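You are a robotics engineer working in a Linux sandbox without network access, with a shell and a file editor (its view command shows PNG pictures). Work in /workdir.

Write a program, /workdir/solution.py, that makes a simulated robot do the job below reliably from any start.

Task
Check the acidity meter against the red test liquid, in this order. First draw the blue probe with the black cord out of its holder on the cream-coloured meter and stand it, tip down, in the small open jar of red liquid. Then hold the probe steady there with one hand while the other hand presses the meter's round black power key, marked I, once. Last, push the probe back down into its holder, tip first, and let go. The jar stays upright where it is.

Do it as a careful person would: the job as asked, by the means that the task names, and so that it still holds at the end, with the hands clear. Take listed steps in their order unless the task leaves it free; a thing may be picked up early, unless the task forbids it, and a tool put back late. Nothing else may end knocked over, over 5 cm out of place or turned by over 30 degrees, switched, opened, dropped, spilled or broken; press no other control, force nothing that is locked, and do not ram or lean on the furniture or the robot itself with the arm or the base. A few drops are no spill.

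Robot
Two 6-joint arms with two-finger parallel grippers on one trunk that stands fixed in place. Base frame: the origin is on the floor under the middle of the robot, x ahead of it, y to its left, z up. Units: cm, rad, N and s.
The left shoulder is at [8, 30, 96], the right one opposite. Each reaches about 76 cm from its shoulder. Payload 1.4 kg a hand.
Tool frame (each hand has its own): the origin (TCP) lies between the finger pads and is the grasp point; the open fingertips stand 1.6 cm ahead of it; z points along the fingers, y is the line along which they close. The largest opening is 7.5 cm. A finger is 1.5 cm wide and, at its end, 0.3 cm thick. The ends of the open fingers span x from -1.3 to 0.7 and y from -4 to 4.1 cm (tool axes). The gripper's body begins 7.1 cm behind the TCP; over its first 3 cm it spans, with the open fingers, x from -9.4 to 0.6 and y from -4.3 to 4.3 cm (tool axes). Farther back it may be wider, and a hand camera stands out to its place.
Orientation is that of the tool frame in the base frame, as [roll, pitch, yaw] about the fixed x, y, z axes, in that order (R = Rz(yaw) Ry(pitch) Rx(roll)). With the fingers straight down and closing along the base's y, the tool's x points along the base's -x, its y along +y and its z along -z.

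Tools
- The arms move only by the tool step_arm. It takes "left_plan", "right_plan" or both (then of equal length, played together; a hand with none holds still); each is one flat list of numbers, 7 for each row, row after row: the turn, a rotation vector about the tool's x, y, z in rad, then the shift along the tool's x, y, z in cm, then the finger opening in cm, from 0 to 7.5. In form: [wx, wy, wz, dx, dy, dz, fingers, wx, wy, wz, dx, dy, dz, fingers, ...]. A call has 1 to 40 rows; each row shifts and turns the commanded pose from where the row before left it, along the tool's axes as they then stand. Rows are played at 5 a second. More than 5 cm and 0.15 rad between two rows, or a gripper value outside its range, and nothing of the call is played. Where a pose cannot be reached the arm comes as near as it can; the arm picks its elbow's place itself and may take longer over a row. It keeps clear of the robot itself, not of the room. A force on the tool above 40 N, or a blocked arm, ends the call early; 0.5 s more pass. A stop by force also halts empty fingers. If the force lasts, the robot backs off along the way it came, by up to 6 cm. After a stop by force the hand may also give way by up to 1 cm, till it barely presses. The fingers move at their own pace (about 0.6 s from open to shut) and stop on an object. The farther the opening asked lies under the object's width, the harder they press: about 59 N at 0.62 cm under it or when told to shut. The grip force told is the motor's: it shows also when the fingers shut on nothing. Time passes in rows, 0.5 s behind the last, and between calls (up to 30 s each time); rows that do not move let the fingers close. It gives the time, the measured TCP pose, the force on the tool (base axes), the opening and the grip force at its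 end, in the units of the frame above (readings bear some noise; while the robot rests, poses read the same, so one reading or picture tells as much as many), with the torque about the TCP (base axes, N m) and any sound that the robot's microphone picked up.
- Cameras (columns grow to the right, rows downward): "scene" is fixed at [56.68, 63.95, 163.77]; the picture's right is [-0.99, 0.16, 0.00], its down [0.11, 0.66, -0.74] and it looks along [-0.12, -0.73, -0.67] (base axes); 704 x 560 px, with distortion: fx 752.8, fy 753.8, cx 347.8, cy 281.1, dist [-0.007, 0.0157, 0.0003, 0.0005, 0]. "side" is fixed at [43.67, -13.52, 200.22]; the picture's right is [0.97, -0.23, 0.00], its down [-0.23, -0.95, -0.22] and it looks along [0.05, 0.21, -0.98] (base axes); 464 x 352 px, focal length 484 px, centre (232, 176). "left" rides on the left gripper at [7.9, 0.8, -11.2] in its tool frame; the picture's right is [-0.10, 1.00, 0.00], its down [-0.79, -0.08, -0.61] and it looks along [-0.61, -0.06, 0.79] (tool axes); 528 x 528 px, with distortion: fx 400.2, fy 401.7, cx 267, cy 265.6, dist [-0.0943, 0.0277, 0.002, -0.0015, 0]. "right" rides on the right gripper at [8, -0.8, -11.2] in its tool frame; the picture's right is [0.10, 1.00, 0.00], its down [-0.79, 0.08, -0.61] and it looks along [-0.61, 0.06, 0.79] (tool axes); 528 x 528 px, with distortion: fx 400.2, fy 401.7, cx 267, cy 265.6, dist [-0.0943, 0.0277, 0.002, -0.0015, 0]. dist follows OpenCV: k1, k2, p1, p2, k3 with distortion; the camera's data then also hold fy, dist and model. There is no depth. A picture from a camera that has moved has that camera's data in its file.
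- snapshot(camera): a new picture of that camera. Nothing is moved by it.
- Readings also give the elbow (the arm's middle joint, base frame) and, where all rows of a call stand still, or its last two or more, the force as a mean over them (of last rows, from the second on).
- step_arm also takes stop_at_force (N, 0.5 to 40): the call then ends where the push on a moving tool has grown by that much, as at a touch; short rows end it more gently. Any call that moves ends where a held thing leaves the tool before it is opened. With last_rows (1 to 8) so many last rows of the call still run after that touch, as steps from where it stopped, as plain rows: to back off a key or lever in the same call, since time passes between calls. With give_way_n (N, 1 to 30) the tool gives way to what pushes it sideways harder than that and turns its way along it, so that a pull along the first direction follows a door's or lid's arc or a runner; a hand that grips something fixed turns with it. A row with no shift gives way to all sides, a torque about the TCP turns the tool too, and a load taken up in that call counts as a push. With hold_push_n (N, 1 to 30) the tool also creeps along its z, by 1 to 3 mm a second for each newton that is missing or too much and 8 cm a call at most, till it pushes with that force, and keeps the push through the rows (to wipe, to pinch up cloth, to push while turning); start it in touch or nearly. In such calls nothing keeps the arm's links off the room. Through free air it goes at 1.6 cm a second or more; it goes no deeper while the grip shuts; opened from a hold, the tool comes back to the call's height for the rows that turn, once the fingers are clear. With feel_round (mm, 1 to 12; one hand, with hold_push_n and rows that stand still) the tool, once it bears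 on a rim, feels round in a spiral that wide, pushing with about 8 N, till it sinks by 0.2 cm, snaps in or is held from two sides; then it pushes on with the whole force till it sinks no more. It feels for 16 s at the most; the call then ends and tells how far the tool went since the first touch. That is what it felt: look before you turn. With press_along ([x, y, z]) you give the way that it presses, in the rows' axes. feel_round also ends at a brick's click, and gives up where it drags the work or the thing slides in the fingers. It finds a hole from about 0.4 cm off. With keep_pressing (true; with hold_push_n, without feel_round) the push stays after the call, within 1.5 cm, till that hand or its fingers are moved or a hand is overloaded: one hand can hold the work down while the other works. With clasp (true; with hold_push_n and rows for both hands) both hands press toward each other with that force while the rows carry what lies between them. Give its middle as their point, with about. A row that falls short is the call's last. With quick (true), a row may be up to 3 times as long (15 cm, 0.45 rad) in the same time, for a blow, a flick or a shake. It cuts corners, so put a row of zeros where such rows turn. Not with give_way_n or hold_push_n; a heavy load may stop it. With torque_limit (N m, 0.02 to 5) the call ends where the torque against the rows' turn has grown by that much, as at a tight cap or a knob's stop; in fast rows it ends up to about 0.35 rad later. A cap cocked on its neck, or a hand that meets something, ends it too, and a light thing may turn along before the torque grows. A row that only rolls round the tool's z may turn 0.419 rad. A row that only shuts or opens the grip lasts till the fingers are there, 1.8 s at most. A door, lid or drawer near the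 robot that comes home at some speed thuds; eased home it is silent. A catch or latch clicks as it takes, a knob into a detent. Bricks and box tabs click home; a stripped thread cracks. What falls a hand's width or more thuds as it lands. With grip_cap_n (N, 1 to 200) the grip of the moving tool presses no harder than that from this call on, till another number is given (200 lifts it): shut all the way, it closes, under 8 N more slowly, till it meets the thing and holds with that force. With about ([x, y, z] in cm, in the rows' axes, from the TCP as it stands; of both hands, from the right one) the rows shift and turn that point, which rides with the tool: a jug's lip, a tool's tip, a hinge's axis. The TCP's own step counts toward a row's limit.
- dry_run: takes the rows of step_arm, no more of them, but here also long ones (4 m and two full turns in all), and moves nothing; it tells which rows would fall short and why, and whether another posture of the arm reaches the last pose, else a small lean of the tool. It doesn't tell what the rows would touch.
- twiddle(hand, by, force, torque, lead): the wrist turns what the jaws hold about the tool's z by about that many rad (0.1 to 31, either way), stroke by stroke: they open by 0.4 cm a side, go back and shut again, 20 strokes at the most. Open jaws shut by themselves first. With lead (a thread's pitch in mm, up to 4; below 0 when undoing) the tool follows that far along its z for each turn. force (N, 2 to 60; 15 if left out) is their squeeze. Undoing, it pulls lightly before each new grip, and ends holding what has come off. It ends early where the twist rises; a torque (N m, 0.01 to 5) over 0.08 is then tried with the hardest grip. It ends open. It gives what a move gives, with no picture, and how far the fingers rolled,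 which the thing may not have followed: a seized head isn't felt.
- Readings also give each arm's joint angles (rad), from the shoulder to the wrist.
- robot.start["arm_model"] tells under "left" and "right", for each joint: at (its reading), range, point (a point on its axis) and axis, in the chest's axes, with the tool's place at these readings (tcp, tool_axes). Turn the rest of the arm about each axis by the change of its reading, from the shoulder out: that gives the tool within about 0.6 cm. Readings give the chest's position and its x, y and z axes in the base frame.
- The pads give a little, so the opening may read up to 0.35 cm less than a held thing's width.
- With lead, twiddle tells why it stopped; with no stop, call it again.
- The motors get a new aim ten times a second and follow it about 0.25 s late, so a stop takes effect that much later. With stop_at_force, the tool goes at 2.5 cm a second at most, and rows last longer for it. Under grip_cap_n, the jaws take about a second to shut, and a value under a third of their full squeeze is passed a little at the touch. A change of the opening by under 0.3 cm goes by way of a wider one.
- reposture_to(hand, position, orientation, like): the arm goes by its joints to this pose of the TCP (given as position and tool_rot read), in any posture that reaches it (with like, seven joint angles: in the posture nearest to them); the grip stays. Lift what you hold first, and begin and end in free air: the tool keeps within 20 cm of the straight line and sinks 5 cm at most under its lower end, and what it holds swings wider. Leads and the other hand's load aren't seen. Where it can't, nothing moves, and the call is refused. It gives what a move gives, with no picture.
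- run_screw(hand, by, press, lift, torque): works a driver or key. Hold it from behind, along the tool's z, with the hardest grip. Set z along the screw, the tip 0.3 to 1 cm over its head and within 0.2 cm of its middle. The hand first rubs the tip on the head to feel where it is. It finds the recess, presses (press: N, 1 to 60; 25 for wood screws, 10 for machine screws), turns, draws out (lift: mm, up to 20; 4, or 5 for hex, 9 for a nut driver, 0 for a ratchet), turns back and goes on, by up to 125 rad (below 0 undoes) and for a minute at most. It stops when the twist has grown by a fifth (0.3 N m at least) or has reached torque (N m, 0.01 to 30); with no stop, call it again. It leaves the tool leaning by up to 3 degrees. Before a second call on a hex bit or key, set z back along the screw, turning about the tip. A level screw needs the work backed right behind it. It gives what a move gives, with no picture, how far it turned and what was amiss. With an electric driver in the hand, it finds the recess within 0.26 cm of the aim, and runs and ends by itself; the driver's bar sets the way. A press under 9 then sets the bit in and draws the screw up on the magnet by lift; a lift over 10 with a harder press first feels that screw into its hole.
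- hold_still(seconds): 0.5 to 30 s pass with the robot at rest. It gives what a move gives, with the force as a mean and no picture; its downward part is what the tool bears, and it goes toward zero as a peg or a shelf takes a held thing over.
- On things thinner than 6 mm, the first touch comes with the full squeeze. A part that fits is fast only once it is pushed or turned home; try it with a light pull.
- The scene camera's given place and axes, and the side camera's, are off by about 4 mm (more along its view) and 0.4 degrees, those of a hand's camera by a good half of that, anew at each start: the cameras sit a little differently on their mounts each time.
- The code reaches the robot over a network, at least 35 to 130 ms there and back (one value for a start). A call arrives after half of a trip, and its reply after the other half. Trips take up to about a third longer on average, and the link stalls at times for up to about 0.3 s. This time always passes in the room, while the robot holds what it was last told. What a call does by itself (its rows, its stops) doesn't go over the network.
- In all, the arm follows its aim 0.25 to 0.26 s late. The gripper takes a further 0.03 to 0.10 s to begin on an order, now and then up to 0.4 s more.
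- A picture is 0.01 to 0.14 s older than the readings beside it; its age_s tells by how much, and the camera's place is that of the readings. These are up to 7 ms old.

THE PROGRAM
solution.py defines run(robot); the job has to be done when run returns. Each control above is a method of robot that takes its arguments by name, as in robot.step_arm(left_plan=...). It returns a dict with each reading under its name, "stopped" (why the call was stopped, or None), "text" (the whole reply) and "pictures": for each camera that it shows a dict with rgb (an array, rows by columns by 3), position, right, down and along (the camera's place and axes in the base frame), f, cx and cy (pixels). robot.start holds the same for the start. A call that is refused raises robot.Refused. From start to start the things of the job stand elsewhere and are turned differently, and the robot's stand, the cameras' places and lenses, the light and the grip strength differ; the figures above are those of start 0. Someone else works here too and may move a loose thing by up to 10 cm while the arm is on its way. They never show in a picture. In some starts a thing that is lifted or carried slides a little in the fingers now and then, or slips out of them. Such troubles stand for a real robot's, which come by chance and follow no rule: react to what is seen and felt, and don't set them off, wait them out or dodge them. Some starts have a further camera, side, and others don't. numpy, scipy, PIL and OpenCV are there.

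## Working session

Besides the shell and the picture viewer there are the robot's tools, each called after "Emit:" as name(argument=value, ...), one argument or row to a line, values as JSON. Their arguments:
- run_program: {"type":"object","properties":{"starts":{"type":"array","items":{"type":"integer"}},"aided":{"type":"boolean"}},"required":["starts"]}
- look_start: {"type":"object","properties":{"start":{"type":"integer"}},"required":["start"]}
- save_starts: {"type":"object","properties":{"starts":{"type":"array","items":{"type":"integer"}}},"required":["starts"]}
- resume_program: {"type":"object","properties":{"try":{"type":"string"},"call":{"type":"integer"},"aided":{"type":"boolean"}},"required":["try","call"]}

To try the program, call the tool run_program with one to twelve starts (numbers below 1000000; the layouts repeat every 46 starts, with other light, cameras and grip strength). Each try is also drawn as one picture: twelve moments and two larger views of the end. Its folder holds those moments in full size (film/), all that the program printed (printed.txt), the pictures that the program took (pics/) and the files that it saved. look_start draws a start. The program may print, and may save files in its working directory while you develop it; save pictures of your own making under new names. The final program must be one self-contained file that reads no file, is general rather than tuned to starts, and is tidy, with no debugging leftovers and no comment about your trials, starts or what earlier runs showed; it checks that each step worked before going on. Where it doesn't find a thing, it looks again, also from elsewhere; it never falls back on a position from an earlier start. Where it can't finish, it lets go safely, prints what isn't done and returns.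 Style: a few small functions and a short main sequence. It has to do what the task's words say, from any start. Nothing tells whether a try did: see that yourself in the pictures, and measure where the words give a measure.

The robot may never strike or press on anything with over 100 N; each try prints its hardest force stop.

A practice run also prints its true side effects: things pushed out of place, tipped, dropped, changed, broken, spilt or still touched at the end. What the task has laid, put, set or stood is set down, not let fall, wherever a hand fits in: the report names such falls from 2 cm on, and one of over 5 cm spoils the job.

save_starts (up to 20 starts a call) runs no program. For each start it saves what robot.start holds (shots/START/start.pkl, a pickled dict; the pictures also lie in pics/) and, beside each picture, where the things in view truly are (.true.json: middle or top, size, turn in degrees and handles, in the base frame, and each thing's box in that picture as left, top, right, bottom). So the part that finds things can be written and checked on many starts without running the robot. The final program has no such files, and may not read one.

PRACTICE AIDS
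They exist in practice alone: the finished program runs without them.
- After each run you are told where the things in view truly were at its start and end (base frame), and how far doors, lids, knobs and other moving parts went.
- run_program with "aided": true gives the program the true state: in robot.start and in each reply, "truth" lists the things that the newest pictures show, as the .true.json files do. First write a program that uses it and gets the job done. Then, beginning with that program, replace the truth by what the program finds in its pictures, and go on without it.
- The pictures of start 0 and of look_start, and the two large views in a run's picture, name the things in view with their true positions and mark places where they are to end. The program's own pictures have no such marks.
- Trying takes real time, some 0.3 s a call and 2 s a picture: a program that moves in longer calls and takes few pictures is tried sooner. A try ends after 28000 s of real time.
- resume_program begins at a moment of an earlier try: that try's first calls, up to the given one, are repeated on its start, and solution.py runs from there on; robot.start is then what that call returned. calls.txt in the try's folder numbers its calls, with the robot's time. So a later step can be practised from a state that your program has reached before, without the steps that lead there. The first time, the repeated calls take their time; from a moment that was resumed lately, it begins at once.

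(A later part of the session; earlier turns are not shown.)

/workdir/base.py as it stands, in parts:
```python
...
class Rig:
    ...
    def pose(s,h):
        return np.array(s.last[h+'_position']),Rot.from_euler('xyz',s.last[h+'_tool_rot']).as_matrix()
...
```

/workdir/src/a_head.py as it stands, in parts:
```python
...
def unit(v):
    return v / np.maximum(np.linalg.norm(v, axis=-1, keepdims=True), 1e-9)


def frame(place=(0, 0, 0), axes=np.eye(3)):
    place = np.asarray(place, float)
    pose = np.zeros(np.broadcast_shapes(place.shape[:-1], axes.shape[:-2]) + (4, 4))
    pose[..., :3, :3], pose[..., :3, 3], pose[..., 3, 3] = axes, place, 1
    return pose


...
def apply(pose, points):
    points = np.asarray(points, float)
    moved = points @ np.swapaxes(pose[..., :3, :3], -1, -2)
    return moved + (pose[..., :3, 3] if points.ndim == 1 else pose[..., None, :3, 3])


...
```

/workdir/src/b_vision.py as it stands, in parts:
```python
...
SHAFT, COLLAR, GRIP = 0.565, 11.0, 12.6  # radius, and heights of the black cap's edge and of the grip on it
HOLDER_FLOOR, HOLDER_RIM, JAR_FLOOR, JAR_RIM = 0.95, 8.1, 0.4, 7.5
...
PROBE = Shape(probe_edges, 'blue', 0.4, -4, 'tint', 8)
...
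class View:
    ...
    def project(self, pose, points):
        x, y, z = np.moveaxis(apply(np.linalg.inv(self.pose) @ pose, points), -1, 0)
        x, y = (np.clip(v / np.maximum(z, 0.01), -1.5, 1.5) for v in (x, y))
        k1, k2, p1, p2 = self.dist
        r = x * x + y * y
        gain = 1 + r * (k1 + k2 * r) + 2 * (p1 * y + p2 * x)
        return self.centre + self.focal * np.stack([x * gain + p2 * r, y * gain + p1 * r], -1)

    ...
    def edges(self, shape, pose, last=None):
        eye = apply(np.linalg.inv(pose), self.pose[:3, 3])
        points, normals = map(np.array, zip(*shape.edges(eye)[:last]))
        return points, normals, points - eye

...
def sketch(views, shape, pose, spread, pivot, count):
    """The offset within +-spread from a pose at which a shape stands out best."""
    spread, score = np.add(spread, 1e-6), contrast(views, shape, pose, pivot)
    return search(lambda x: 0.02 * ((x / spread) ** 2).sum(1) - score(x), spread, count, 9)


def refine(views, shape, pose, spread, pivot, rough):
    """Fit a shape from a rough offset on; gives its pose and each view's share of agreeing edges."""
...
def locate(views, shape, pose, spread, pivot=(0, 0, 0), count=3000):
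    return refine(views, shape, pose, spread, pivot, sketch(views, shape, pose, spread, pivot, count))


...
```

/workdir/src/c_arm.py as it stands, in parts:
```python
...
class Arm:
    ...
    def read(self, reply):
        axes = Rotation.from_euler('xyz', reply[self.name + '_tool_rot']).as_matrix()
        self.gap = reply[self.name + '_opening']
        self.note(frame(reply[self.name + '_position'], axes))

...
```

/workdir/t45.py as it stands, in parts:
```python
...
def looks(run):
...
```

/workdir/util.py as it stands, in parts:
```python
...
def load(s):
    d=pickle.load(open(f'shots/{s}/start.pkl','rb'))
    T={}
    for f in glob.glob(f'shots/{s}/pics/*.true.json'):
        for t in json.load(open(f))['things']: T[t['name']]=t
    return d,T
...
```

```bash
cd /workdir && cat src/e_job.py
```

```text
# ---------------------------------------------------------------- planning

DEPTHS = np.array([-1.3, 0.3, 1.8, 3.5, 5.3])  # of the tip under the holder's rim, on its way in
LEANS = np.array([0.25, 0.25, 0.22, 0.1, 0.05])  # that the holder's play allows at these depths
HOME = HOLDER_RIM - HOLDER_FLOOR
# Where the tip is aimed at the holder's mouth, try by try: a little short, as it swings outward on its way down.
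AIMS = [(-0.22, 0), (-0.45, 0), (-0.25, 0.25), (-0.25, -0.25), (-0.22, 0), (0, 0)]
TIPS = np.array([(0.75, 1.25, 1.7), (0.75, -1.25, 1.7)])  # corners of the finger that presses and the one that rests
ANY_GRIP = (0.15, 0, 0.3)  # a grip's style: its pitch, its depth, and by how much the pitch may differ


def grip(spin, pitch, depth):
    """The tool's pose on the probe's cap, in the probe's frame; depth: the cap's place along the fingers."""
    height, back = (frame(np.multiply.outer(length, Z)) for length in (GRIP + 0.4 * depth, -depth))
    return about(Z, spin) @ height @ pitched(pitch) @ back


def backed(rise, lengths):
    """Shifts of the tool backward and, by the angles `rise`, upward."""
    way = np.outer(np.cos(rise), Z) + np.outer(abs(np.sin(rise)), X)
    return frame(-way[:, None] * np.array(lengths)[:, None])


def holder_path(cell, arm, spin, lean):
    """Probe poses down the holder. It leans towards the arm, which gains reach."""
    inside, tilt = np.maximum(DEPTHS, 0) / 2, np.minimum(abs(lean[:, None]), LEANS)
    return (frame(cell.meter[:3, 3] + np.outer(HOLDER_RIM - inside, Z)) @ about(Z, arm.heading(cell.meter[:3, 3]))
            @ about(Y, -tilt) @ about(Z, spin[:, None]) @ frame(np.outer(inside - DEPTHS, Z)))


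def choose_carrier(cell):
    """The hand that takes the probe out and back, and its grip. The left is best: the key is on the right."""
    options = []
    for arm in (cell.left, cell.right):
        def poses(x):
            hold = grip(0, 0.2 + x[:, 2], x[:, 3])[:, None]
            path, upright = (holder_path(cell, arm, x[:, 0], lean) @ hold for lean in (x[:, 1], 0 * x[:, 1]))
            home = frame((DEPTHS[-1] - HOME) * Z) @ upright[:, -1:]
            return np.concatenate([path, home @ backed(x[:, 4], (0, 3.5, 7))], 1)
        with suppress(Trouble):
            _, x, cost = cell.choose(arm, poses, [0.6, 0.2, 0.45, 1.1, 1.2], lambda x: 30 * x[:, 3] ** 2)
            options.append((cost + 10 * (arm is cell.right) - 60 * (arm is cell.carrier), arm, (0.2 + x[2], x[3], 0)))
    if not options:
        raise Trouble('the holder is out of reach')
    return min(options, key=lambda option: option[0])[1:]


def way_into_holder(cell, arm, spin=0.0, freedom=0.6):
    """Tool poses that bring the held probe from over the holder nearly down to its floor."""
    def poses(x):
        path = holder_path(cell, arm, spin + x[:, 0], x[:, 1]) @ np.linalg.inv(arm.held)
        return np.concatenate([path, path[:, -1:] @ backed(x[:, 2], (3.5, 7))], 1)

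    def wish(x):  # a stretched arm is unsteady, so it is to have reach to spare while the tip seeks the mouth
        return 20 * np.maximum(0, 1.5 - arm.joints(poses(x)[:, 0])[1]) ** 2
    return cell.choose(arm, poses, [freedom, 0.25, 1.2], wish, anyway=not freedom)[0][:-2]


def way_into_jar(cell, arm):
    """Tool poses that bring the held probe from over the jar down to its floor. It leans a little away from
    the hand, which is the best side for it to rest on when it is let go."""
    def poses(x):
        stand = (frame(cell.jar[:3, 3] + 3.5 * Z) @ about(Z, arm.heading(cell.jar[:3, 3]) + x[:, 0])
                 @ about(Y, 0.06 + x[:, 1]) @ frame(-3.5 * Z) @ np.linalg.inv(arm.held))
        return frame(np.outer((JAR_RIM + 1.3, 5, JAR_FLOOR + 0.5), Z)) @ stand[:, None]
    return cell.choose(arm, poses, [1.0, 0.13])[0]


def way_to_probe(cell, arm, style):
    """Tool poses from before the standing probe to its cap, and the probe's pose in the hand there."""
    axis, (pitch, depth, freedom) = cell.probe[:3, 2], style
    probe = frame(cell.probe[:3, 3]) @ turn(unit(np.cross(Z, axis)) * np.arccos(axis[2].clip(-1, 1)))

    def poses(x):
        on = probe @ grip(arm.heading(probe[:3, 3]) + x[:, 0], pitch + x[:, 1], depth)
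        return on[:, None] @ backed(x[:, 2], (6, 3, 0))
    way, x, _ = cell.choose(arm, poses, [1.0, freedom, 1.2])
    return way, np.linalg.inv(grip(0, pitch + x[1], depth))


def on_key(cell, arm):
    """The tool's pose with one fingertip on the case and the other raised a little over the power key."""
    face = cell.meter @ FACE

    def poses(x):
        hand = frame(axes=cell.meter[:3, :3]) @ about(Z, 0.1 + x[:, 0]) @ pitched(0.46 + x[:, 1])
        nx, ny, _ = (face[:3, 2] @ hand[:, :3, :3]).T
        spot = frame(apply(face, np.outer(x[:, 2], X) - 0.15 * Z))
        flat = spot @ hand @ about(Z, np.arctan(ny / nx)) @ frame(-TIPS[0])
        rolled = flat @ frame(TIPS[1]) @ about(Z, 0.16 / np.hypot(nx, ny)) @ frame(-TIPS[1])
        return frame(0.7 * Z) @ rolled[:, None]

    def wish(x):  # the key's middle, and a hand square to the meter and steep enough to keep its camera off the bench
        return x ** 2 @ (15, 100, 150) + 1e4 * np.minimum(x[:, 1], 0) ** 2
    return frame(-0.7 * Z) @ cell.choose(arm, poses, [0.75, 0.3, 0.4], wish)[0][0]


# ---------------------------------------------------------------- where the probe is

def in_holder(cell, probe, deeper=-0.5):
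    """Whether the probe passes through the holder's mouth, its tip deeper than so far under the rim."""
    tip, axis = probe[:3, 3] - apply(cell.meter, HOLDER_RIM * Z), probe[:3, 2]
    return axis[2] > 0.8 and -tip[2] > deeper and np.hypot(*(tip - axis * min(tip[2], 0) / axis[2])[:2]) < 1.1


def is_home(cell):
    return in_holder(cell, cell.probe, HOME - 0.4)


def in_jar(cell, probe, deeper=-1.0):
    tip = probe[:3, 3] - apply(cell.jar, JAR_RIM * Z)
    return probe[2, 2] > 0.8 and -tip[2] > deeper and np.hypot(*tip[:2]) < 2.3


def at_probe(cell, arm):
    """Whether a hand's fingers are round the standing probe."""
    return cell.probe is not None and np.linalg.norm(apply(cell.probe, GRIP * Z) - arm.tool()[:3, 3]) < 4.5


def sights(cell, place):
    """Points for a camera to keep in view while the probe is at this place."""
    mast = np.array([(x, -x, z) for z in (0, 5, 10, 15) for x in (1, -1)]) + np.r_[place[:2], BENCH]
    if np.hypot(*(place - cell.meter[:3, 3])[:2]) > 3:
        return mast
    return np.vstack([apply(cell.meter, CASE), mast * (1, 1, 8 / 15) + (8 + 7 / 15 * BENCH) * Z])


def see_held(cell, arm, free=True):
    """The pose of the held probe. This tells how it lies in the hand or, unless it hangs free, how far it has slid."""
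    pose, shown = see_probe(cell.look(arm, cell.other(arm)), arm.probe(), [1.2, 0.8, 2.5, 0.15, 0.35, 0], GRIP)
    if not shown:
        raise Trouble('the probe is not to be seen in the hand')
    arm.held = np.linalg.inv(arm.tool()) @ pose if free else arm.held @ frame(offset(arm.probe(), pose)[2] * Z)
    return pose


def find_probe(cell, views):
    """Note the pose of the probe while no hand holds it."""
    fits = [see_probe(views, cell.meter @ frame(HOLDER_FLOOR * Z), [0.8, 0.8, 0.5, 0.1, 0.1, 0], 3.5),
            see_probe(views, cell.jar @ frame(JAR_FLOOR * Z), [1.2, 1.2, 0.4, 0.45, 0.45, 0], 3.5)]
    pose, shown = max(fits, key=lambda fit: fit[1])
    if not shown:
        raise Trouble('the probe is not to be seen')
    cell.probe = pose


# ---------------------------------------------------------------- handling the probe

def approach(cell, arm, style):
    """Bring the open fingers round the standing probe's cap; gives the probe's pose in the hand."""
    for _ in range(4):
        start = way_to_probe(cell, arm, style)[0][0]
        cell.go(arm, start)
        views = cell.look(arm, cell.other(arm))
        views[0].doubt = 0.03
        find_probe(cell, views)
        way, held = way_to_probe(cell, arm, style)
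        if np.linalg.norm(way[0, :3, 3] - start[:3, 3]) < 2:
            break
    arm.follow(arm.joints(way[1:])[0], 1.2)
    arm.level(0 * Z, way[-1, 2, 3])
    return held


def take(cell, arm, style):
    """Grasp the standing probe while the other hand watches. A narrow grip at the fingers' ends is made anew."""
    helper = cell.other(arm)
    cell.watch(helper, sights(cell, cell.probe[:3, 3]), 0.35 * arm.side)
    find_probe(cell, cell.look(helper))
    arm.fingers(AJAR)
    for deeper in (0, 0.45, 0.45, 0.9):
        held = approach(cell, arm, np.subtract(style, (0, deeper, 0)))
        arm.fingers(0)
        arm.held, cell.probe = held, None
        if (1.37 if style[1] - deeper > 0.25 else 1.15) < arm.gap < 1.8:
            return
        let_go(cell, arm)
    raise Trouble('the fingers miss the probe')


def let_go(cell, arm):
    """Open the fingers, draw them back and see how the probe has come to rest."""
    if arm.held is not None:
        cell.probe, arm.held = arm.probe(), None
    arm.fingers(AJAR)
    way = cell.choose(arm, lambda x: arm.tool() @ backed(x[:, 0], (3.5, 7)), [1.2], anyway=True)[0]
    arm.follow(arm.joints(way)[0], 1.2)
    with suppress(Trouble):
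        find_probe(cell, cell.look(arm, cell.other(arm)))


def slide(cell, arm, stages):
    """Move the held probe along the holder, through these of its DEPTHS, without turning it."""
    probe = arm.probe()
    spin = np.arctan2(probe[1, 0], probe[0, 0]) - arm.heading(cell.meter[:3, 3])
    arm.follow(arm.joints(way_into_holder(cell, arm, spin, 0)[stages])[0], 0.9)


def lift_out(cell, arm):
    """Draw the held probe up out of the holder or the jar, till its tip is seen to be clear."""
    probe, rim = arm.probe(), BENCH + HOLDER_RIM
    if in_holder(cell, probe):
        slide(cell, arm, np.flatnonzero(DEPTHS < max(0, rim - probe[2, 3] - 1.5))[::-1])
    else:
        arm.glide(frame((rim + 1.3 - probe[2, 3]) * Z) @ arm.tool())
    for _ in range(4):
        arm.level(arm.held[:3, 3], rim + 2.4, 0.6)
        if see_held(cell, arm)[2, 3] > rim + 1.2:
            return
    raise Trouble('the probe does not come clear')


def carry(cell, arm, way, place, aside=0.0):
    """Carry the probe over the place that a way leads into, and set the other hand to watch it there."""
    if arm.probe()[2, 3] < BENCH + HOLDER_RIM + 0.5:
        lift_out(cell, arm)
    cell.rest(cell.other(arm))
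    cell.travel(arm, arm.above(way(cell, arm)[0], 2.5))
    cell.watch(cell.other(arm), sights(cell, place), aside)


def line_up(cell, arm, way, mouth, within):
    """Bring the probe's tip right over a mouth(), in the pose that the way into it begins with."""
    for _ in range(9):
        probe = see_held(cell, arm)
        tip, start = probe[:3, 3] - mouth(), way(cell, arm)[0]
        off, tilt = np.hypot(*tip[:2]), np.linalg.norm(probe[:3, 2] - (start @ arm.held)[:3, 2])
        if off < within and tilt < 0.08 and 0.2 < tip[2] < 2.2:
            return arm.centre(arm.held[:3, 3], mouth(), within / 1.7)
        if off > 2.5:
            carry(cell, arm, way, mouth())
            continue
        if off > 1.0 or tilt > 0.08:
            arm.glide(frame(1.2 * Z) @ start)
        elif tip[2] > 2.2:
            arm.centre(arm.held[:3, 3], mouth(), within)
        arm.level(arm.held[:3, 3], mouth()[2] + 1.2, 0.5)
        arm.centre(arm.held[:3, 3], mouth(), within / 2.5)
    if off > 2 * within:
        raise Trouble('the probe does not come into line')


def settle_in_jar(cell, arm, way):
    arm.follow(arm.joints(way)[0], 0.9)
    arm.level(arm.held[:3, 3], BENCH + JAR_FLOOR - 0.2, 0.2, falling=True)
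    if not in_jar(cell, see_held(cell, arm, False), JAR_RIM - 1.6):
        raise Trouble('the probe does not stand in the jar')


def stand_in_jar(cell, arm):
    """Carry the probe over the jar and lower it to the jar's floor."""
    for aside in (0, -0.5, 0.5):
        carry(cell, arm, way_into_jar, cell.jar[:3, 3], aside)
        line_up(cell, arm, way_into_jar, lambda: apply(cell.jar, JAR_RIM * Z), 0.7)
        if cell.jar_seen:
            return settle_in_jar(cell, arm, way_into_jar(cell, arm))
    raise Trouble('the jar is not to be seen')


def hold_in_jar(cell, arm, style):
    """Take the probe that stands in the jar, and set it upright in the jar's middle."""
    take(cell, arm, style)
    down = way_into_jar(cell, arm)[-1]
    arm.glide(frame(0.8 * Z) @ down, 0.7)
    settle_in_jar(cell, arm, down[None])


def enter_holder(cell, arm, aim):
    """Lower the probe's tip into the holder's mouth; tells whether it went in, and else lifts it again."""
    def mouth():
        place = cell.meter[:3, 3]
        return place + apply(about(Z, arm.heading(place)), (*aim, HOLDER_RIM))
    line_up(cell, arm, way_into_holder, mouth, 0.2)
    if not cell.meter_seen:
        cell.watch(cell.other(arm), sights(cell, mouth()), RANDOM.uniform(-0.5, 0.5))
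        return False
    arm.level(arm.held[:3, 3], mouth()[2] - 1.7)
    if in_holder(cell, see_held(cell, arm, False), 0.8):
        return True
    arm.level(arm.held[:3, 3], mouth()[2] + 1.2)
    return False


def stand_in_holder(cell, arm):
    """Carry the probe to its holder and push it down in."""
    carry(cell, arm, way_into_holder, cell.meter[:3, 3])
    if not any(enter_holder(cell, arm, aim) for aim in AIMS):
        raise Trouble('the probe does not go into its holder')
    slide(cell, arm, DEPTHS > 2)
    for short in (0.4, 0.7, 0.9):
        arm.level(arm.held[:3, 3], BENCH + HOLDER_FLOOR - 0.05, 0.15, falling=True)
        if in_holder(cell, see_held(cell, arm, False), HOME - short):
            return
        arm.centre(arm.held[:3, 3], cell.meter[:3, 3], 0.2)
    raise Trouble('the probe does not go home')


def steady(cell):
    """Have the left hand hold the probe, if that stands alone in the jar."""
    if cell.probe is not None and in_jar(cell, cell.probe):
        hold_in_jar(cell, cell.left, cell.style if cell.carrier is cell.left else ANY_GRIP)


def fetch(cell):
    """Take the probe with the hand that suits the holder best, and draw it out of the holder or the jar."""
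    cell.carrier, cell.style = choose_carrier(cell)
    (hold_in_jar if in_jar(cell, cell.probe) else take)(cell, cell.carrier, cell.style)
    lift_out(cell, cell.carrier)


# ---------------------------------------------------------------- the key

def hover(cell, arm):
    """Bring the hand over the power key, where its camera sees the display; tells whether that is on."""
    for _ in range(4):
        key = apply(cell.meter, FACE[:3, 3])
        cell.travel(arm, arm.above(on_key(cell, arm), 6))
        view = cell.look(arm)[0]
        if cell.meter_seen and np.linalg.norm(apply(cell.meter, FACE[:3, 3]) - key) < 0.4:
            return is_on(view, cell.meter)
    raise Trouble('the power key is not to be seen')


def press(cell, arm):
    """Rest one finger on the case to steady the hand, and roll the other onto the key till the display answers."""
    def tips(tool):  # the height of the pressing finger, and where the resting one is
        return apply(np.linalg.inv(cell.meter @ FACE) @ tool, TIPS).reshape(-1, 6)[:, [2, 4, 5]]

    def roll(down, rows=1):
        return 'click' in arm.steer([3, 4, 5], tips, [-down, 0, 0], rows)
    pose = on_key(cell, arm)
    rest = apply(pose, TIPS[1])
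    arm.follow([arm.above(pose, 1.2)], 1.2)
    arm.centre(TIPS[1], rest)
    arm.lower(apply(arm.tool(), TIPS[1])[2] - rest[2] + 1.8)
    since_click = int(roll(tips(arm.tool())[0] @ (1, 0, -1) - 0.22, 4))
    for _ in range(25):
        if since_click > 2 or is_on(cell.glance(arm), cell.meter) != cell.was_on:
            break
        since_click += roll(0.015) or since_click > 0
    roll(-0.35)
    arm.lower(-5)


def press_key(cell, arm):
    """Press the power key once, and leave the meter time for its reading."""
    arm.fingers(2.2)
    for _ in range(4):
        on = hover(cell, arm)
        cell.was_on = on if cell.was_on is None else cell.was_on
        if on != cell.was_on:
            return cell.robot.hold_still(seconds=6)
        press(cell, arm)
    raise Trouble('the power key does not answer')


# ---------------------------------------------------------------- the job

def survey(cell):
    """Find the meter, the jar and the probe, and calibrate both arms on the meter."""
    cell.meter = cell.seek(find_meter)
    cell.probe = cell.meter @ frame(HOLDER_FLOOR * Z)
    cell.jar = cell.seek(lambda views: find_jar(views, cell.meter @ frame(-22 * X), 32)[0])
    cell.withdraw()
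    for arm in (cell.left, cell.right):
        for aside in (-0.3, 0.3):
            cell.watch(arm, apply(cell.meter, np.vstack([CASE, DISPLAY])), aside)
            cell.look(arm)
        cell.rest(arm)
        if not arm.sightings:
            raise Trouble(f'the {arm.name} camera does not find the meter')


def measure(cell):
    """Stand the probe in the red liquid, and hold it there with the left hand while the right presses the key."""
    if not in_jar(cell, cell.probe):
        fetch(cell)
        stand_in_jar(cell, cell.carrier)
        if cell.carrier is cell.right or not COLLAR < np.linalg.inv(cell.left.held)[2, 3] < GRIP + 0.8:
            let_go(cell, cell.carrier)
    steady(cell)
    if cell.left.held is None:
        raise Trouble('the probe has not stayed in the jar')
    press_key(cell, cell.right)


def put_back(cell):
    """Push the probe back into its holder."""
    steady(cell)
    if cell.left.held is not None:
        cell.watch(cell.right, sights(cell, cell.jar[:3, 3]))
        (lift_out if cell.carrier is cell.left else let_go)(cell, cell.left)
    if cell.probe is not None and not is_home(cell):
        fetch(cell)
    if cell.probe is None:
        stand_in_holder(cell, cell.carrier)
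        let_go(cell, cell.carrier)
    clear_hands(cell)
    if not is_home(cell):
        raise Trouble('the probe has not stayed in its holder')


def clear_hands(cell):
    """Let go of the probe where it stands safely, draw both arms back and see where the probe is."""
    for arm in (cell.left, cell.right):
        if arm.held is not None:
            arm.fingers(0)
            for stand in (stand_in_jar, stand_in_holder):
                if arm.gap > 0.7 and not (in_jar(cell, arm.probe(), 0) or in_holder(cell, arm.probe(), 0.5)):
                    with suppress(Trouble):
                        stand(cell, arm)
            if arm.gap > 0.7 and arm.probe()[2, 3] > BENCH + 1.4:
                arm.level(arm.held[:3, 3], BENCH + JAR_FLOOR)
        if arm.held is not None or at_probe(cell, arm):
            let_go(cell, arm)
    for arm in (cell.carrier or cell.left, cell.left, cell.right):
        cell.rest(arm)
    if cell.jar is not None:
        cell.seek(lambda views: find_probe(cell, views))


def attempt(cell, step, what):
    """Try a step up to three times, with cleared hands after each failure; tells whether it worked."""
    for _ in range(3):
        try:
            step(cell)
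            return True
        except Exception as trouble:
            why = trouble
        with suppress(Exception):
            clear_hands(cell)
    print(f'Not done: {what} ({why}).')
    return False


def run(robot):
    cell = Cell(robot)
    if attempt(cell, survey, 'the whole job'):
        attempt(cell, measure, 'the reading in the red liquid')
        attempt(cell, put_back, 'putting the probe back')
```

```bash
cd /workdir && cat src/z_debug.py mock.py make.py sm.sh lg.sh t46.py
```

```text
# ================================================================ practice logging
import pickle, time, traceback, functools
NOSIDE = 2
np.set_printoptions(precision=2, suppress=True, linewidth=200)
_log = open('log.txt', 'w'); _S = dict(depth=0, truth={}, O=None, cell=None, t=0, n=0, fits=[])
def LOG(*a): print(f"{_S['n']:3d} {_S['t']:5.0f}", '  ' * _S['depth'], *a, file=_log, flush=True)
class Proxy:
    def __init__(s, r):
        s.r = r; s.start = dict(r.start); s.note(r.start)
        if round(100 * r.start['left_position'][0]) % NOSIDE == 0: s.start['pictures'] = {k: v for k, v in r.start['pictures'].items() if k != 'side'}; print('no side')
    def note(s, rep):
        _S['t'] = rep.get('time_s', _S['t'])
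        for t in rep.get('truth') or []:
            _S['truth'][t['name']] = t
            if _S['O'] is None and t['name'] == 'meter probe': _S['O'] = np.array(t['centre']) * (1, 1, 0) + (0, 0, 90)
        for l in rep.get('text', '').split('\n'):
            if any(w in l.lower() for w in ('sound', 'click', 'thud', 'beep', 'reach', 'stop', 'left the', 'slip', 'clear of')) and 'so far' not in l: LOG('TEXT', l[:300])
    def __getattr__(s, k):
        if k == 'Refused': return s.r.Refused
        def f(*a, **kw):
            _S['n'] += 1; rep = getattr(s.r, k)(*a, **kw); s.note(rep)
            if k == 'snapshot':
                _S['k'] = _S.get('k', -1) + 1; rep['pictures'][kw['camera']]['tag'] = _S['k']
            for h in ('left', 'right'):
                if rep.get(h + '_joint angles', [1] * 7)[3] < 0.3: LOG('ELBOW', h, rep[h + '_joint angles'][3])
            return rep
        return f
def _rel(p): return p - _S['m0'] if 'm0' in _S else p
def _true(n):
    t = _S['truth'].get(n)
    return '' if t is None or _S['O'] is None else f"TRUE {np.array(t['centre']) - _S['O']} tilt {t.get('tilt')}"
def _wrap(owner, name, after=None, show=True):
    f = owner[name] if isinstance(owner, dict) else getattr(owner, name)
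    @functools.wraps(f)
    def g(*a, **kw):
        if show: LOG(name, *[x.name for x in a if isinstance(x, Arm)])
        _S['depth'] += show
        try: r = f(*a, **kw)
        except Exception as e:
            if not getattr(e, 'told', 0):
                if not isinstance(e, Trouble): LOG('CRASH', traceback.format_exc()); print('CRASH', repr(e)[:100])
                LOG('TROUBLE', name, e, _S.get('jshare') if name == 'find_jar' else ''); e.told = 1
            raise
        finally: _S['depth'] -= show
        if after: after(r, *a, **kw)
        return r
    owner.__setitem__(name, g) if isinstance(owner, dict) else setattr(owner, name, g)
def _located(r, views, shape, *a, **kw):
    if shape is PROBE and 'm0' in _S and r[1].max() > 0.12: LOG('probe', _rel(apply(r[0], 7.5 * Z)), 'tip', _rel(r[0][:3, 3]), 'tilt', round(np.degrees(np.arccos(min(1, r[0][2, 2]))), 1), r[1], _true('meter probe'))
    if shape is FINGERS: LOG('fingers', r[1])
    _S['share'] = r[1]
    if shape is JAR: _S['jshare'] = r[1]
def _yp(t): return np.degrees(Rotation.from_matrix(t[:3, :3]).as_euler('ZYZ')).round() - (0, 90, 0)
def _cal(r, arm, cam, marks):
    LOG('calib', arm.name, _S['share'], 'before', _S['pre'], np.degrees(arm.bias[:6]).round(1), arm.bias[6:])
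_c0 = Arm.calibrate
def _c1(arm, cam, marks):
    _S['pre'] = apply(arm.tool() @ arm.mount @ np.linalg.inv(cam), marks.mean(0)) - marks.mean(0); _c0(arm, cam, marks)
Arm.calibrate = _c1
def _state(arm): return (_rel(arm.tool()[:3, 3] if arm.held is None else apply(arm.tool(), arm.held[:3, 3])), _yp(arm.tool()), 'el', round(arm.exact[2], 2), 'lag', np.degrees(arm.aim - arm.q).round(1), 'gap', arm.gap)
def _played(r, arm, path, *a, **kw): LOG('  follow', arm.name[0], *_state(arm), 'err', (arm.tool() - arm.tool(path[-1]))[:3, 3])
def _steered(r, arm, joints, *a, **kw): LOG('   steer', arm.name[0], joints, *_state(arm))
def _fm(r, c, views, reach):
    if views and (reach > 1 or not r): LOG('meter?', reach, r, _S['share'])
    d = c.meter[:3, 3] - _S.setdefault('m0', c.meter[:3, 3].copy())
    if np.linalg.norm(d - _S.get('md', 0)) > 0.08: LOG('METER', d, round(float(np.degrees(np.arctan2(c.meter[1, 0], c.meter[0, 0]))), 1)); _S['md'] = d
_G = globals()
_v0 = View.__init__
def _v1(v, picture, doubt): _v0(v, picture, doubt); v.tag = picture.get('tag')
View.__init__ = _v1
_sp0 = see_probe
def see_probe(views, guess, spread, pivot):
    _S['fits'].append(dict(n=_S['n'], views=[{k: x for k, x in vars(v).items() if k != 'tones'} for v in views], guess=guess, spread=spread, pivot=pivot, truth=_S['truth'].get('meter probe'), O=_S['O'], m0=_S.get('m0'), meter=_S['cell'].meter, jar=_S['cell'].jar))
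    pickle.dump(_S['fits'], open('fits.pkl', 'wb'))
    return _sp0(views, guess, spread, pivot)
for _n in ('survey choose_carrier take let_go lift_out stand_in_jar stand_in_holder settle_in_jar hold_in_jar press_key put_back line_up carry enter_holder press hover pick_up clear_hands fetch measure').split():
    if _n in _G: _wrap(_G, _n)
_wrap(_G, 'see_held', lambda r, c, arm, *a: LOG('held', (np.linalg.inv(r) @ arm.tool())[:3, 3], 'pitch', round(np.degrees(np.arcsin(-(np.linalg.inv(r) @ arm.tool())[2, 2]))), 'gap', arm.gap), False)
_wrap(_G, 'is_on', lambda r, *a: LOG('ink', int(r), 'key', round(100 * _S['truth'].get('meter power key', {}).get('now', 0))), False)
_wrap(_G, 'refine', _located, False)
_wrap(_G, 'find_jar', lambda r, *a: LOG('jar', None if r is None else _rel(r[:3, 3])[:2], _S.get('jshare'), _true('red buffer jar')), False)
_wrap(Cell, '__init__', lambda r, c, *a: _S.update(cell=c), False)
_wrap(Cell, 'choose', lambda r, c, arm, *a, **k: LOG('  choose', arm.name[0], r[1], 'cost', round(r[2], 1), 'gap', c.clearance(arm, arm.joints(r[0])[0], False).min().round(1), 'spare', arm.joints(r[0])[1].min().round(1)), False)
_wrap(Cell, 'watch'); _wrap(Arm, 'calibrate', _cal, False); _wrap(Arm, 'follow', _played, False); _wrap(Arm, 'steer', _steered, False); _wrap(Cell, 'follow_meter', _fm, False)
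_wrap(Arm, 'fingers', lambda r, arm, o: LOG('  gap', arm.name[0], arm.gap), False)
_wrap(_G, 'clear_hands', lambda r, *a: print('cleared', _S['n'], end=' '), False)
_run = run
def run(robot):
    try: _run(Proxy(robot))
    except Exception as e:
        LOG(traceback.format_exc()); print('EXC', repr(e)[:200])
import sys,time,os
from util import load
src=''.join(open(f'src/{p}.py').read() for p in['a_head','b_vision','c_arm','d_cell','e_job'])
dbg=open('src/z_debug.py').read()
os.makedirs('mock',exist_ok=True)
def one(s,jar=None,lean=1,at=None,tag=None):
    G={};exec(src,G);np=G['np'];frame=G['frame'];Rot=G['Rotation'];Z=G['Z']
    d,T=load(s);O=np.array(T['meter probe']['centre'])*[1,1,0]+[0,0,90];J=np.array(T['red buffer jar']['centre'])*[1,1,0]+[0,0,90]
    if jar is not None: J=J+jar
    if at is not None: O=np.array([at[0],at[1],90.]);J=O+[at[2],at[3],0]
    s0=s;tag=s if tag is None else tag
    class R:
        start=d
        class Refused(Exception): pass
        def hold_still(s,seconds): return s.rep()
        def __init__(s): s.p={h:frame(d[h+'_position'],Rot.from_euler('xyz',d[h+'_tool_rot']).as_matrix()) for h in('left','right')};s.o={h:7.5 for h in s.p};s.t=0;s.n=0
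        def rep(s):
            r=dict(stopped=None,text='',time_s=s.t,pictures=d['pictures'])
            for h,p in s.p.items(): r.update({h+'_position':p[:3,3],h+'_tool_rot':Rot.from_matrix(p[:3,:3]).as_euler('xyz'),h+'_opening':max(s.o[h],1.45),h+'_contact_force':0})
            return r
        def step_arm(s,**kw):
            for h in s.p:
                for r in np.reshape(kw.get(h+'_plan',[]),(-1,7)):
                    assert np.linalg.norm(r[:3])<.15 and np.linalg.norm(r[3:6])<5,r
                    s.p[h]=s.p[h]@frame(r[3:6],Rot.from_rotvec(r[:3]).as_matrix());s.o[h]=r[6];s.t+=.2
            s.t+=.5;return s.rep()
        def snapshot(s,camera): s.n+=1;return s.rep()
    G['FRICTION']=G['FRICTION']*1e-6
    class V: doubt=0;pose=np.eye(4)
    def hv(c,arm): arm.sightings=[1];c.robot.snapshot(camera=arm.name);return V()
    def fv(c): c.robot.snapshot(camera='scene');c.robot.snapshot(camera='side');return [V(),V()]
    G['Cell'].glance=hv;G['Cell'].correct=lambda *a:True;G['Cell'].follow_meter=lambda *a:True;I=iter([False]+[True]*99);G['is_on']=lambda *a:next(I);G['Cell'].fixed_views=fv
    G['find_meter']=lambda v:frame(O);G['find_jar']=lambda *a:frame(J)
    def loc(views,guess,spread,pivot):
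        c=G['_S']['cell']
        if pivot>10: return guess,1
        far=np.hypot(*(c.probe[:2,3]-O[:2]))>3
        if spread[3]<.2: return guess,1-far
        w=O+[2,2,0]-J if lean==1 else np.array([np.cos(lean),np.sin(lean),0]);w/=np.linalg.norm(w)
        return frame(J+[0,0,3.9])@G['turn'](np.cross(Z,w)*.35*bool(lean))@frame(-3.7*Z),1*far
    G['see_probe']=loc
    G['register']=lambda *a:0
    exec(dbg.replace("'log.txt'",f"'mock/{tag}.txt'").replace("open('fits.pkl', 'wb')","open('/dev/null','wb')"),G)
    r=R();t=time.time();G['run'](r)
    L=open(f'mock/{tag}.txt').read().split('\n');ch=[l for l in L if ' choose ' in l and 'cost' in l]
    print(tag,O[:2],(J-O)[:2].round(1),'swap' if any('hold_in_jar' in l for l in L) else '    ','t',round(r.t),'pics',r.n,'cpu',round(time.time()-t),'gap',min([float(l.split('gap')[1].split()[0]) for l in ch]+[9]),'cost',max([float(l.split('cost')[1].split()[0]) for l in ch]+[0]),[l.split('TROUBLE')[1] for l in L if 'TROUBLE' in l and 'choose_carrier' not in L[L.index(l)-1]][:4],flush=True)
if __name__=='__main__':
    from multiprocessing import Pool
    with Pool(2) as p: p.starmap(one,[(int(a.split(':')[0]),None,float((a+':1').split(':')[1])) for a in sys.argv[1:]],1)
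import sys
parts=['a_head','b_vision','c_arm','d_cell','e_job']+(['z_debug'] if 'dbg' in sys.argv else [])
open('solution.py','w').write(''.join(open(f'src/{p}.py').read() for p in parts).rstrip()+'\n')
#!/bin/bash
# one-line summary per run
for r in runs/$1_*; do echo -n "${r:5}: "; awk '/ (take|let_go|enter_holder|carry|press|clear_hands) /||/clear_hands$/{printf "%s%s@%s ", substr($3,1,3), substr($4,1,1), $1} /TROUBLE/ && !/find_jar/ && !/choose the/{printf "\n   !! %s\n", substr($0,1,140)} /ELBOW/{e++} /METER/{m=$4$5$6$7$8} END{print "elbow",e+0, "meter", m}' $r/log.txt; done
#!/bin/bash
# brief log: lg.sh run [pattern-to-drop]
sed '/Traceback/,$d' runs/$1/log.txt | grep -vE "${2:-choose |calib|fingers|watch|  gap |jar \[}" | sed 's/  */ /g; s/\[ /[/g; s/ \]/]/g; s/ lag \[[^]]*\]//; s/ gap [0-9.]* err/ e/' | cut -c1-150
import sys,re
exec(open('t45.py').read().split("def one")[0]);exec(open('src/c_arm.py').read());exec(open('src/d_cell.py').read())
class C: follow_jar=Cell.follow_jar
def one(run):
    out=[];c=C();c.jar=None;P=[]
    for n,f,vs,med in looks(run):
        if c.jar is None: c.jar=f['jar']
        seen=c.follow_jar(vs)
        out.append([n,np.linalg.norm(f['jar']-med),np.linalg.norm(c.jar-med),seen,np.linalg.norm(f['jar']-c.jar)])
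        if f['pivot']<10 and vs[0].doubt==0.03 and np.hypot(*(vs[0].pose-med)[:2,3])<24:
            fits=[]
            for k in range(3):
                spread=[1.2, 1.2, 0.4, 0.45, 0.45, 0];g=c.jar@frame(JAR_FLOOR*Z)
                rough=sketch(vs,PROBE,g,spread,3.5*Z,6000)
                p,s=refine(vs,PROBE,g@frame(rough[2]*Z),[*spread[:2],.3,*spread[3:]],3.5*Z,rough*(1,1,0,1,1,1));fits.append((p,s))
            P.append((n,c.jar,fits))
    return run,np.array(out),P
if __name__=='__main__':
    from multiprocessing import Pool
    with Pool(2) as p: R=p.map(one,[r for r in sorted(glob.glob('runs/03[2-5]_*'))],1)
    pickle.dump(R,open('t46.pkl','wb'))
    A=np.vstack([a for r,a,_ in R if not re.search('1099|1017|t53',r)]);P=[1,5,25,50,75,95,99,100]
    for k,name in enumerate('n old_err new_err seen'.split()): print(name,np.percentile(A[:,k],P))
    for r,a,P in R:
        for row in a:
            if row[2]>.5 and row[4]>.3: print(r[5:],row)
        for n,jar,fits in P:
            ax=np.array([p[:2,2] for p,s in fits])
            if max(s.sum() for p,s in fits)>.7 and (min(s[0] for p,s in fits)<.3 or np.ptp(ax,axis=0).max()>.05):
                print(r[5:],n,*[f'{p[:2,3]-jar[:2,3]} {p[:2,2]} {s}' for p,s in fits],sep='\n     ')
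```

```bash
cd /workdir && cat t45.py && cat ed.py && export OMP_NUM_THREADS=1 OPENBLAS_NUM_THREADS=1 && python - <<'E'
import pickle,numpy as np
np.set_printoptions(precision=2,suppress=True,linewidth=200)
R=pickle.load(open('t46.pkl','rb'))
for r,a,P in R:
    for n,jar,fits in P:
        ax=np.array([p[:2,2] for p,s in fits])
        if max(s.sum() for p,s in fits)>.7 and (min(s[0] for p,s in fits)<.3 or np.ptp(ax,axis=0).max()>.05):
            print(r[5:],n,*[f'{p[:2,3]-jar[:2,3]} {p[:2,2]} {s}' for p,s in fits],sep='\n     ')
print(sum(len(P) for r,a,P in R))
E
```

```text
import sys,re
exec(open('fitset.py').read().split("def cases")[0])
def looks(run):
    fs=[f for f in sorted(glob.glob(run+'/pics/*.png')) if '/000_' not in f]
    F=pickle.load(open(run+'/fits.pkl','rb'));seen={}
    for f in F: seen[f['n']]=f
    med=np.median([f['jar'] for f in seen.values()],0)
    for n,f in seen.items():
        vs=[]
        for d in f['views']:
            v=View(pic(fs[d['tag']]),0); v.pose=d['pose']; v.doubt=d['doubt']; vs.append(v)
        yield n,f,vs,med
def one(run):
    out=[];jar=None
    for n,f,vs,med in looks(run):
        if jar is None: jar=f['jar']
        new,sh=refine(vs,JAR,jar,[.15,.15,0,0,0,0],(0,0,0),np.zeros(6))
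        if sh.max()>.3: jar=new
        row=[n,np.linalg.norm(f['jar']-med),np.linalg.norm(jar-med),sh.max(),sh.sum()]
        for d in(1,2,4):
            a=RANDOM.uniform(0,6.3);p,s=refine(vs,JAR,frame((d*np.cos(a),d*np.sin(a),0))@med,[.15,.15,0,0,0,0],(0,0,0),np.zeros(6));row+=[s.max(),s.sum(),np.linalg.norm(p-med)]
        w,s=locate(vs,JAR,med,[12,12,0,0,0,0],count=1728);row+=[s.max(),s.sum(),np.linalg.norm(w-med)]
        out.append(row)
    return run,np.array(out)
if __name__=='__main__':
    from multiprocessing import Pool
    with Pool(2) as p: R=p.map(one,[r for r in sorted(glob.glob('runs/03[45]_*'))],1)
    pickle.dump(R,open('t45.pkl','wb'))
    A=np.vstack([a for r,a in R if '1099' not in r and '1017' not in r]);P=[1,5,25,50,75,95,99,100]
    for k,name in enumerate('n old_err new_err max sum 1max 1sum 1err 2max 2sum 2err 4max 4sum 4err wmax wsum werr'.split()): print(name,np.percentile(A[:,k],P))
    for r,a in R:
        for row in a:
            if row[3]<.4 or row[16]>.7: print(r[5:],row[[0,1,2,3,4,14,15,16]])
def sub(f,a,b,n=1):
    f={'a':'src/a_head.py','b':'src/b_vision.py','c':'src/c_arm.py','d':'src/d_cell.py','e':'src/e_job.py','z':'src/z_debug.py'}[f]
    s=open(f).read(); assert s.count(a)==n,(f,a,s.count(a)); open(f,'w').write(s.replace(a,b))
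032_start44
     81
     [-1.13 -0.91] [0.27 0.23] [0.42 0.6  0.38]
     [-1.28 -1.06] [0.27 0.23] [0.23 0.46 0.48]
     [-1.29 -1.07] [0.27 0.23] [0.29 0.46 0.48]
034_start1015
     87
     [-0.4   0.65] [ 0.07 -0.03] [0.15 0.69 0.   0.42]
     [-0.3   0.78] [ 0.06 -0.04] [0.12 0.67 0.   0.52]
     [-0.53  0.07] [0.1  0.02] [0.4  0.69 0.   0.4 ]
034_start1039
     147
     [ 0.5  -0.65] [0.06 0.11] [0.27 0.62 0.48]
     [ 0.52 -0.68] [0.06 0.12] [0.27 0.58 0.48]
     [ 0.52 -0.69] [0.06 0.12] [0.27 0.58 0.48]
035_start1085
     159
     [-1.06  0.06] [ 0.28 -0.12] [0.02 0.58 0.58 0.65]
     [-0.88  0.13] [ 0.25 -0.08] [0.1  0.58 0.46 0.48]
     [-0.56 -0.25] [ 0.21 -0.05] [0.04 0.58 0.4  0.67]
035_start1099
     81
     [-0.87 -0.93] [0.26 0.21] [0.44 0.27 0.   0.65]
     [-0.19 -1.3 ] [0.19 0.26] [0.4  0.23 0.   0.67]
     [-1.18 -0.55] [0.3  0.17] [0.48 0.48 0.   0.54]
90
```

```bash
cd /workdir && export OMP_NUM_THREADS=1 OPENBLAS_NUM_THREADS=1 && cat > t47.py <<'E'
import sys,re
exec(open('t45.py').read().split("def one")[0])
R={r:P for r,a,P in pickle.load(open('t46.pkl','rb'))}
rows=[]
for run,N in (('runs/034_start1015',87),('runs/035_start1085',159),('runs/035_start1099',81)):
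    fs=[f for f in sorted(glob.glob(run+'/pics/*.png')) if '/000_' not in f]
    for n,f,vs,med in looks(run):
        if n!=N: continue
        fits=[p for p in R[run] if p[0]==N][0][2]
        row=[]
        for v,d in list(zip(vs,f['views']))[:2]:
            im=cv2.imread(fs[d['tag']]);im=cv2.resize(im,None,fx=2,fy=2,interpolation=cv2.INTER_CUBIC)
            for (p,s),col in zip(fits,((0,255,0),(0,255,255),(255,0,255))):
                pts=v.project(p,v.edges(PROBE,p)[0])
                for q in pts: cv2.circle(im,tuple((2*q+.5).astype(int)),1,col,-1)
            c=(2*v.project(p,np.array([[0,0,7.]]))[0]).astype(int)
            im=cv2.copyMakeBorder(im,400,400,400,400,0)
            row.append(im[c[1]+400-330:c[1]+400+270,c[0]+400-130:c[0]+400+130])
        rows+=row
cv2.imwrite('o.png',np.hstack(rows))
E
python t47.py
```

```text
(no output)
```

View /workdir/o.png

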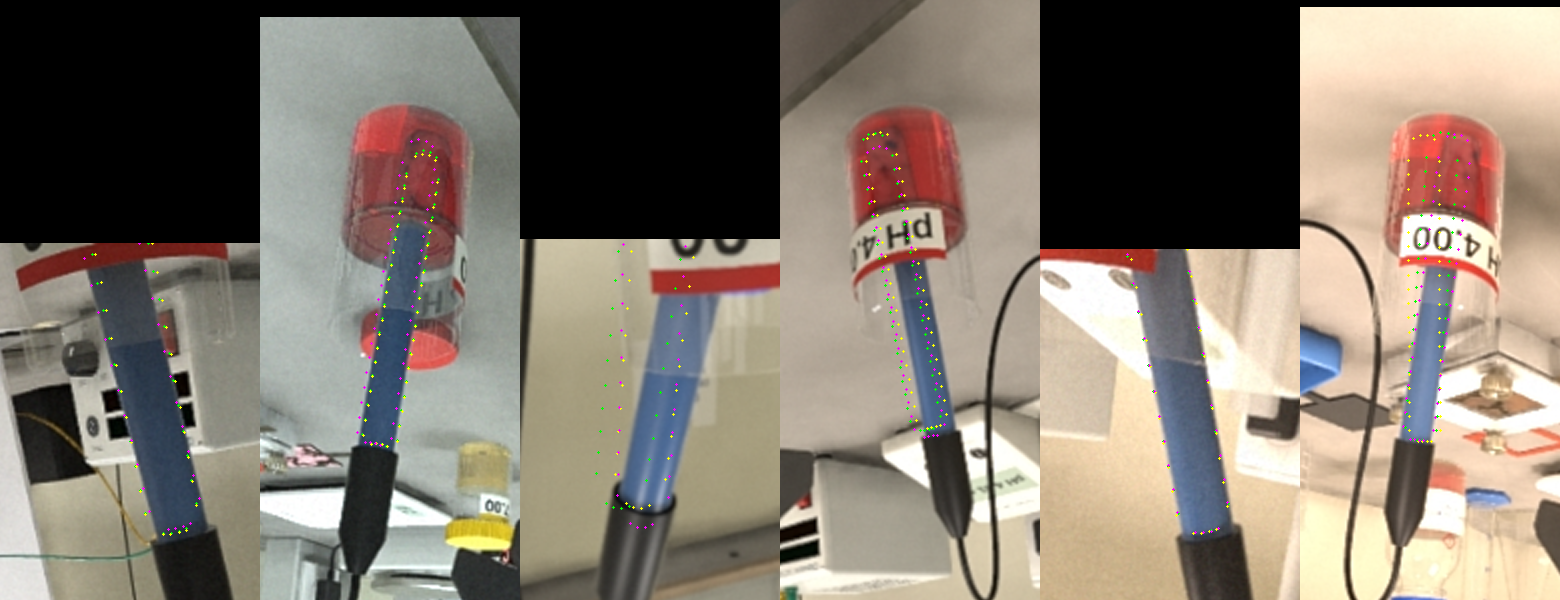

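```bash
cd /workdir && export OMP_NUM_THREADS=1 OPENBLAS_NUM_THREADS=1 && cat > t48.py <<'E'
import sys,re
exec(open('t45.py').read().split("def one")[0])
def one(run):
    out=[]
    for n,f,vs,med in looks(run):
        if f['pivot']<10 and vs[0].doubt==0.03:
            fits=[]
            for g,spread in ((f['meter']@frame(HOLDER_FLOOR*Z),[.8,.8,.5,.1,.1,0]),(med@frame(JAR_FLOOR*Z),[1.2, 1.2, 0.4, 0.45, 0.45, 0])):
                rough=sketch(vs,PROBE,g,spread,3.5*Z,6000)
                p,s=refine(vs,PROBE,g@frame(rough[2]*Z),[*spread[:2],.3,*spread[3:]],3.5*Z,rough*(1,1,0,1,1,1));fits.append((p,s))
            k=int(fits[1][1].sum()>fits[0][1].sum());p,s=fits[k]
            p2,(s2,)=locate(vs[:1],PROBE,p,[1.0,1.0,0,.1,.1,0],COLLAR*Z,1500)
            ray=unit((apply(p,COLLAR*Z)-vs[0].pose[:3,3])*(1,1,0));d=apply(p2,GRIP*Z)-apply(p,GRIP*Z)
            out.append((run[5:],n,k,s[0],s2,d@ray,d@np.cross(Z,ray),np.linalg.norm(p2[:3,2]-p[:3,2])))
    return out
if __name__=='__main__':
    from multiprocessing import Pool
    with Pool(2) as p: R=sum(p.map(one,[r for r in sorted(glob.glob('runs/03[2-5]_*'))],1),[])
    pickle.dump(R,open('t48.pkl','wb'))
    A=np.array([r[2:] for r in R]);P=[0,1,5,25,50,75,95,99,100]
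    for k in (0,1):
        for j,name in enumerate('s s2 depth side tilt'.split()): print(k,name,np.percentile(A[A[:,0]==k,j+1],P))
    for r in R:
        if r[3]<.3 or r[4]>r[3]+.1 or abs(r[6])>.25: print(r[:3],np.array(r[3:]))
E
time python t48.py
```

```text
0 s [0.21 0.23 0.27 0.29 0.33 0.35 0.38 0.38 0.38]
0 s2 [0.21 0.25 0.29 0.32 0.33 0.38 0.38 0.38 0.38]
0 depth [-0.72 -0.49 -0.17 -0.01  0.08  0.27  0.49  0.63  0.67]
0 side [-0.04 -0.04 -0.03 -0.01  0.    0.01  0.04  0.05  0.05]
0 tilt [0.   0.   0.   0.   0.01 0.01 0.03 0.03 0.03]
1 s [0.02 0.02 0.2  0.4  0.44 0.46 0.53 0.56 0.56]
1 s2 [0.02 0.18 0.37 0.4  0.44 0.48 0.52 0.56 0.56]
1 depth [-0.5  -0.46 -0.35 -0.14 -0.03  0.11  0.78  0.98  1.01]
1 side [-0.15 -0.13 -0.05 -0.01  0.    0.02  0.07  0.39  0.53]
1 tilt [0.   0.   0.   0.   0.01 0.01 0.05 0.07 0.07]
('032_start211', 27, 0) [0.25 0.31 0.42 0.02 0.01]
('032_start233', 27, 0) [0.27 0.33 0.42 0.03 0.01]
('032_start39', 26, 0) [0.21 0.21 0.2  0.   0.03]
('032_start43', 27, 0) [ 0.29  0.33  0.41 -0.01  0.01]
('032_start44', 26, 0) [ 0.29  0.29  0.16 -0.04  0.01]
('032_start44', 81, 1) [ 0.25  0.4   0.01 -0.03  0.01]
('032_start45', 27, 0) [ 0.27  0.29 -0.05 -0.03  0.01]
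('033_start119', 27, 0) [0.29 0.31 0.67 0.01 0.01]
('033_start53', 144, 1) [ 0.02  0.02 -0.   -0.01  0.  ]
('034_start1015', 35, 0) [0.27 0.33 0.31 0.02 0.01]
('034_start1015', 87, 1) [ 0.12  0.4  -0.03  0.25  0.06]
('034_start1039', 27, 0) [0.29 0.33 0.15 0.03 0.  ]
('034_start1039', 147, 1) [ 0.27  0.44  0.04 -0.15  0.07]
('034_start1042', 27, 0) [ 0.29  0.29  0.16 -0.04  0.  ]
('035_start1061', 27, 0) [ 0.29  0.31  0.59 -0.    0.01]
('035_start1084', 27, 0) [ 0.29  0.38  0.46 -0.01  0.01]
('035_start1085', 35, 0) [ 0.29  0.33  0.28 -0.01  0.01]
('035_start1085', 159, 1) [0.02 0.42 0.15 0.53 0.05]
real	0m46.008s
user	1m18.315s
sys	0m3.070s
```

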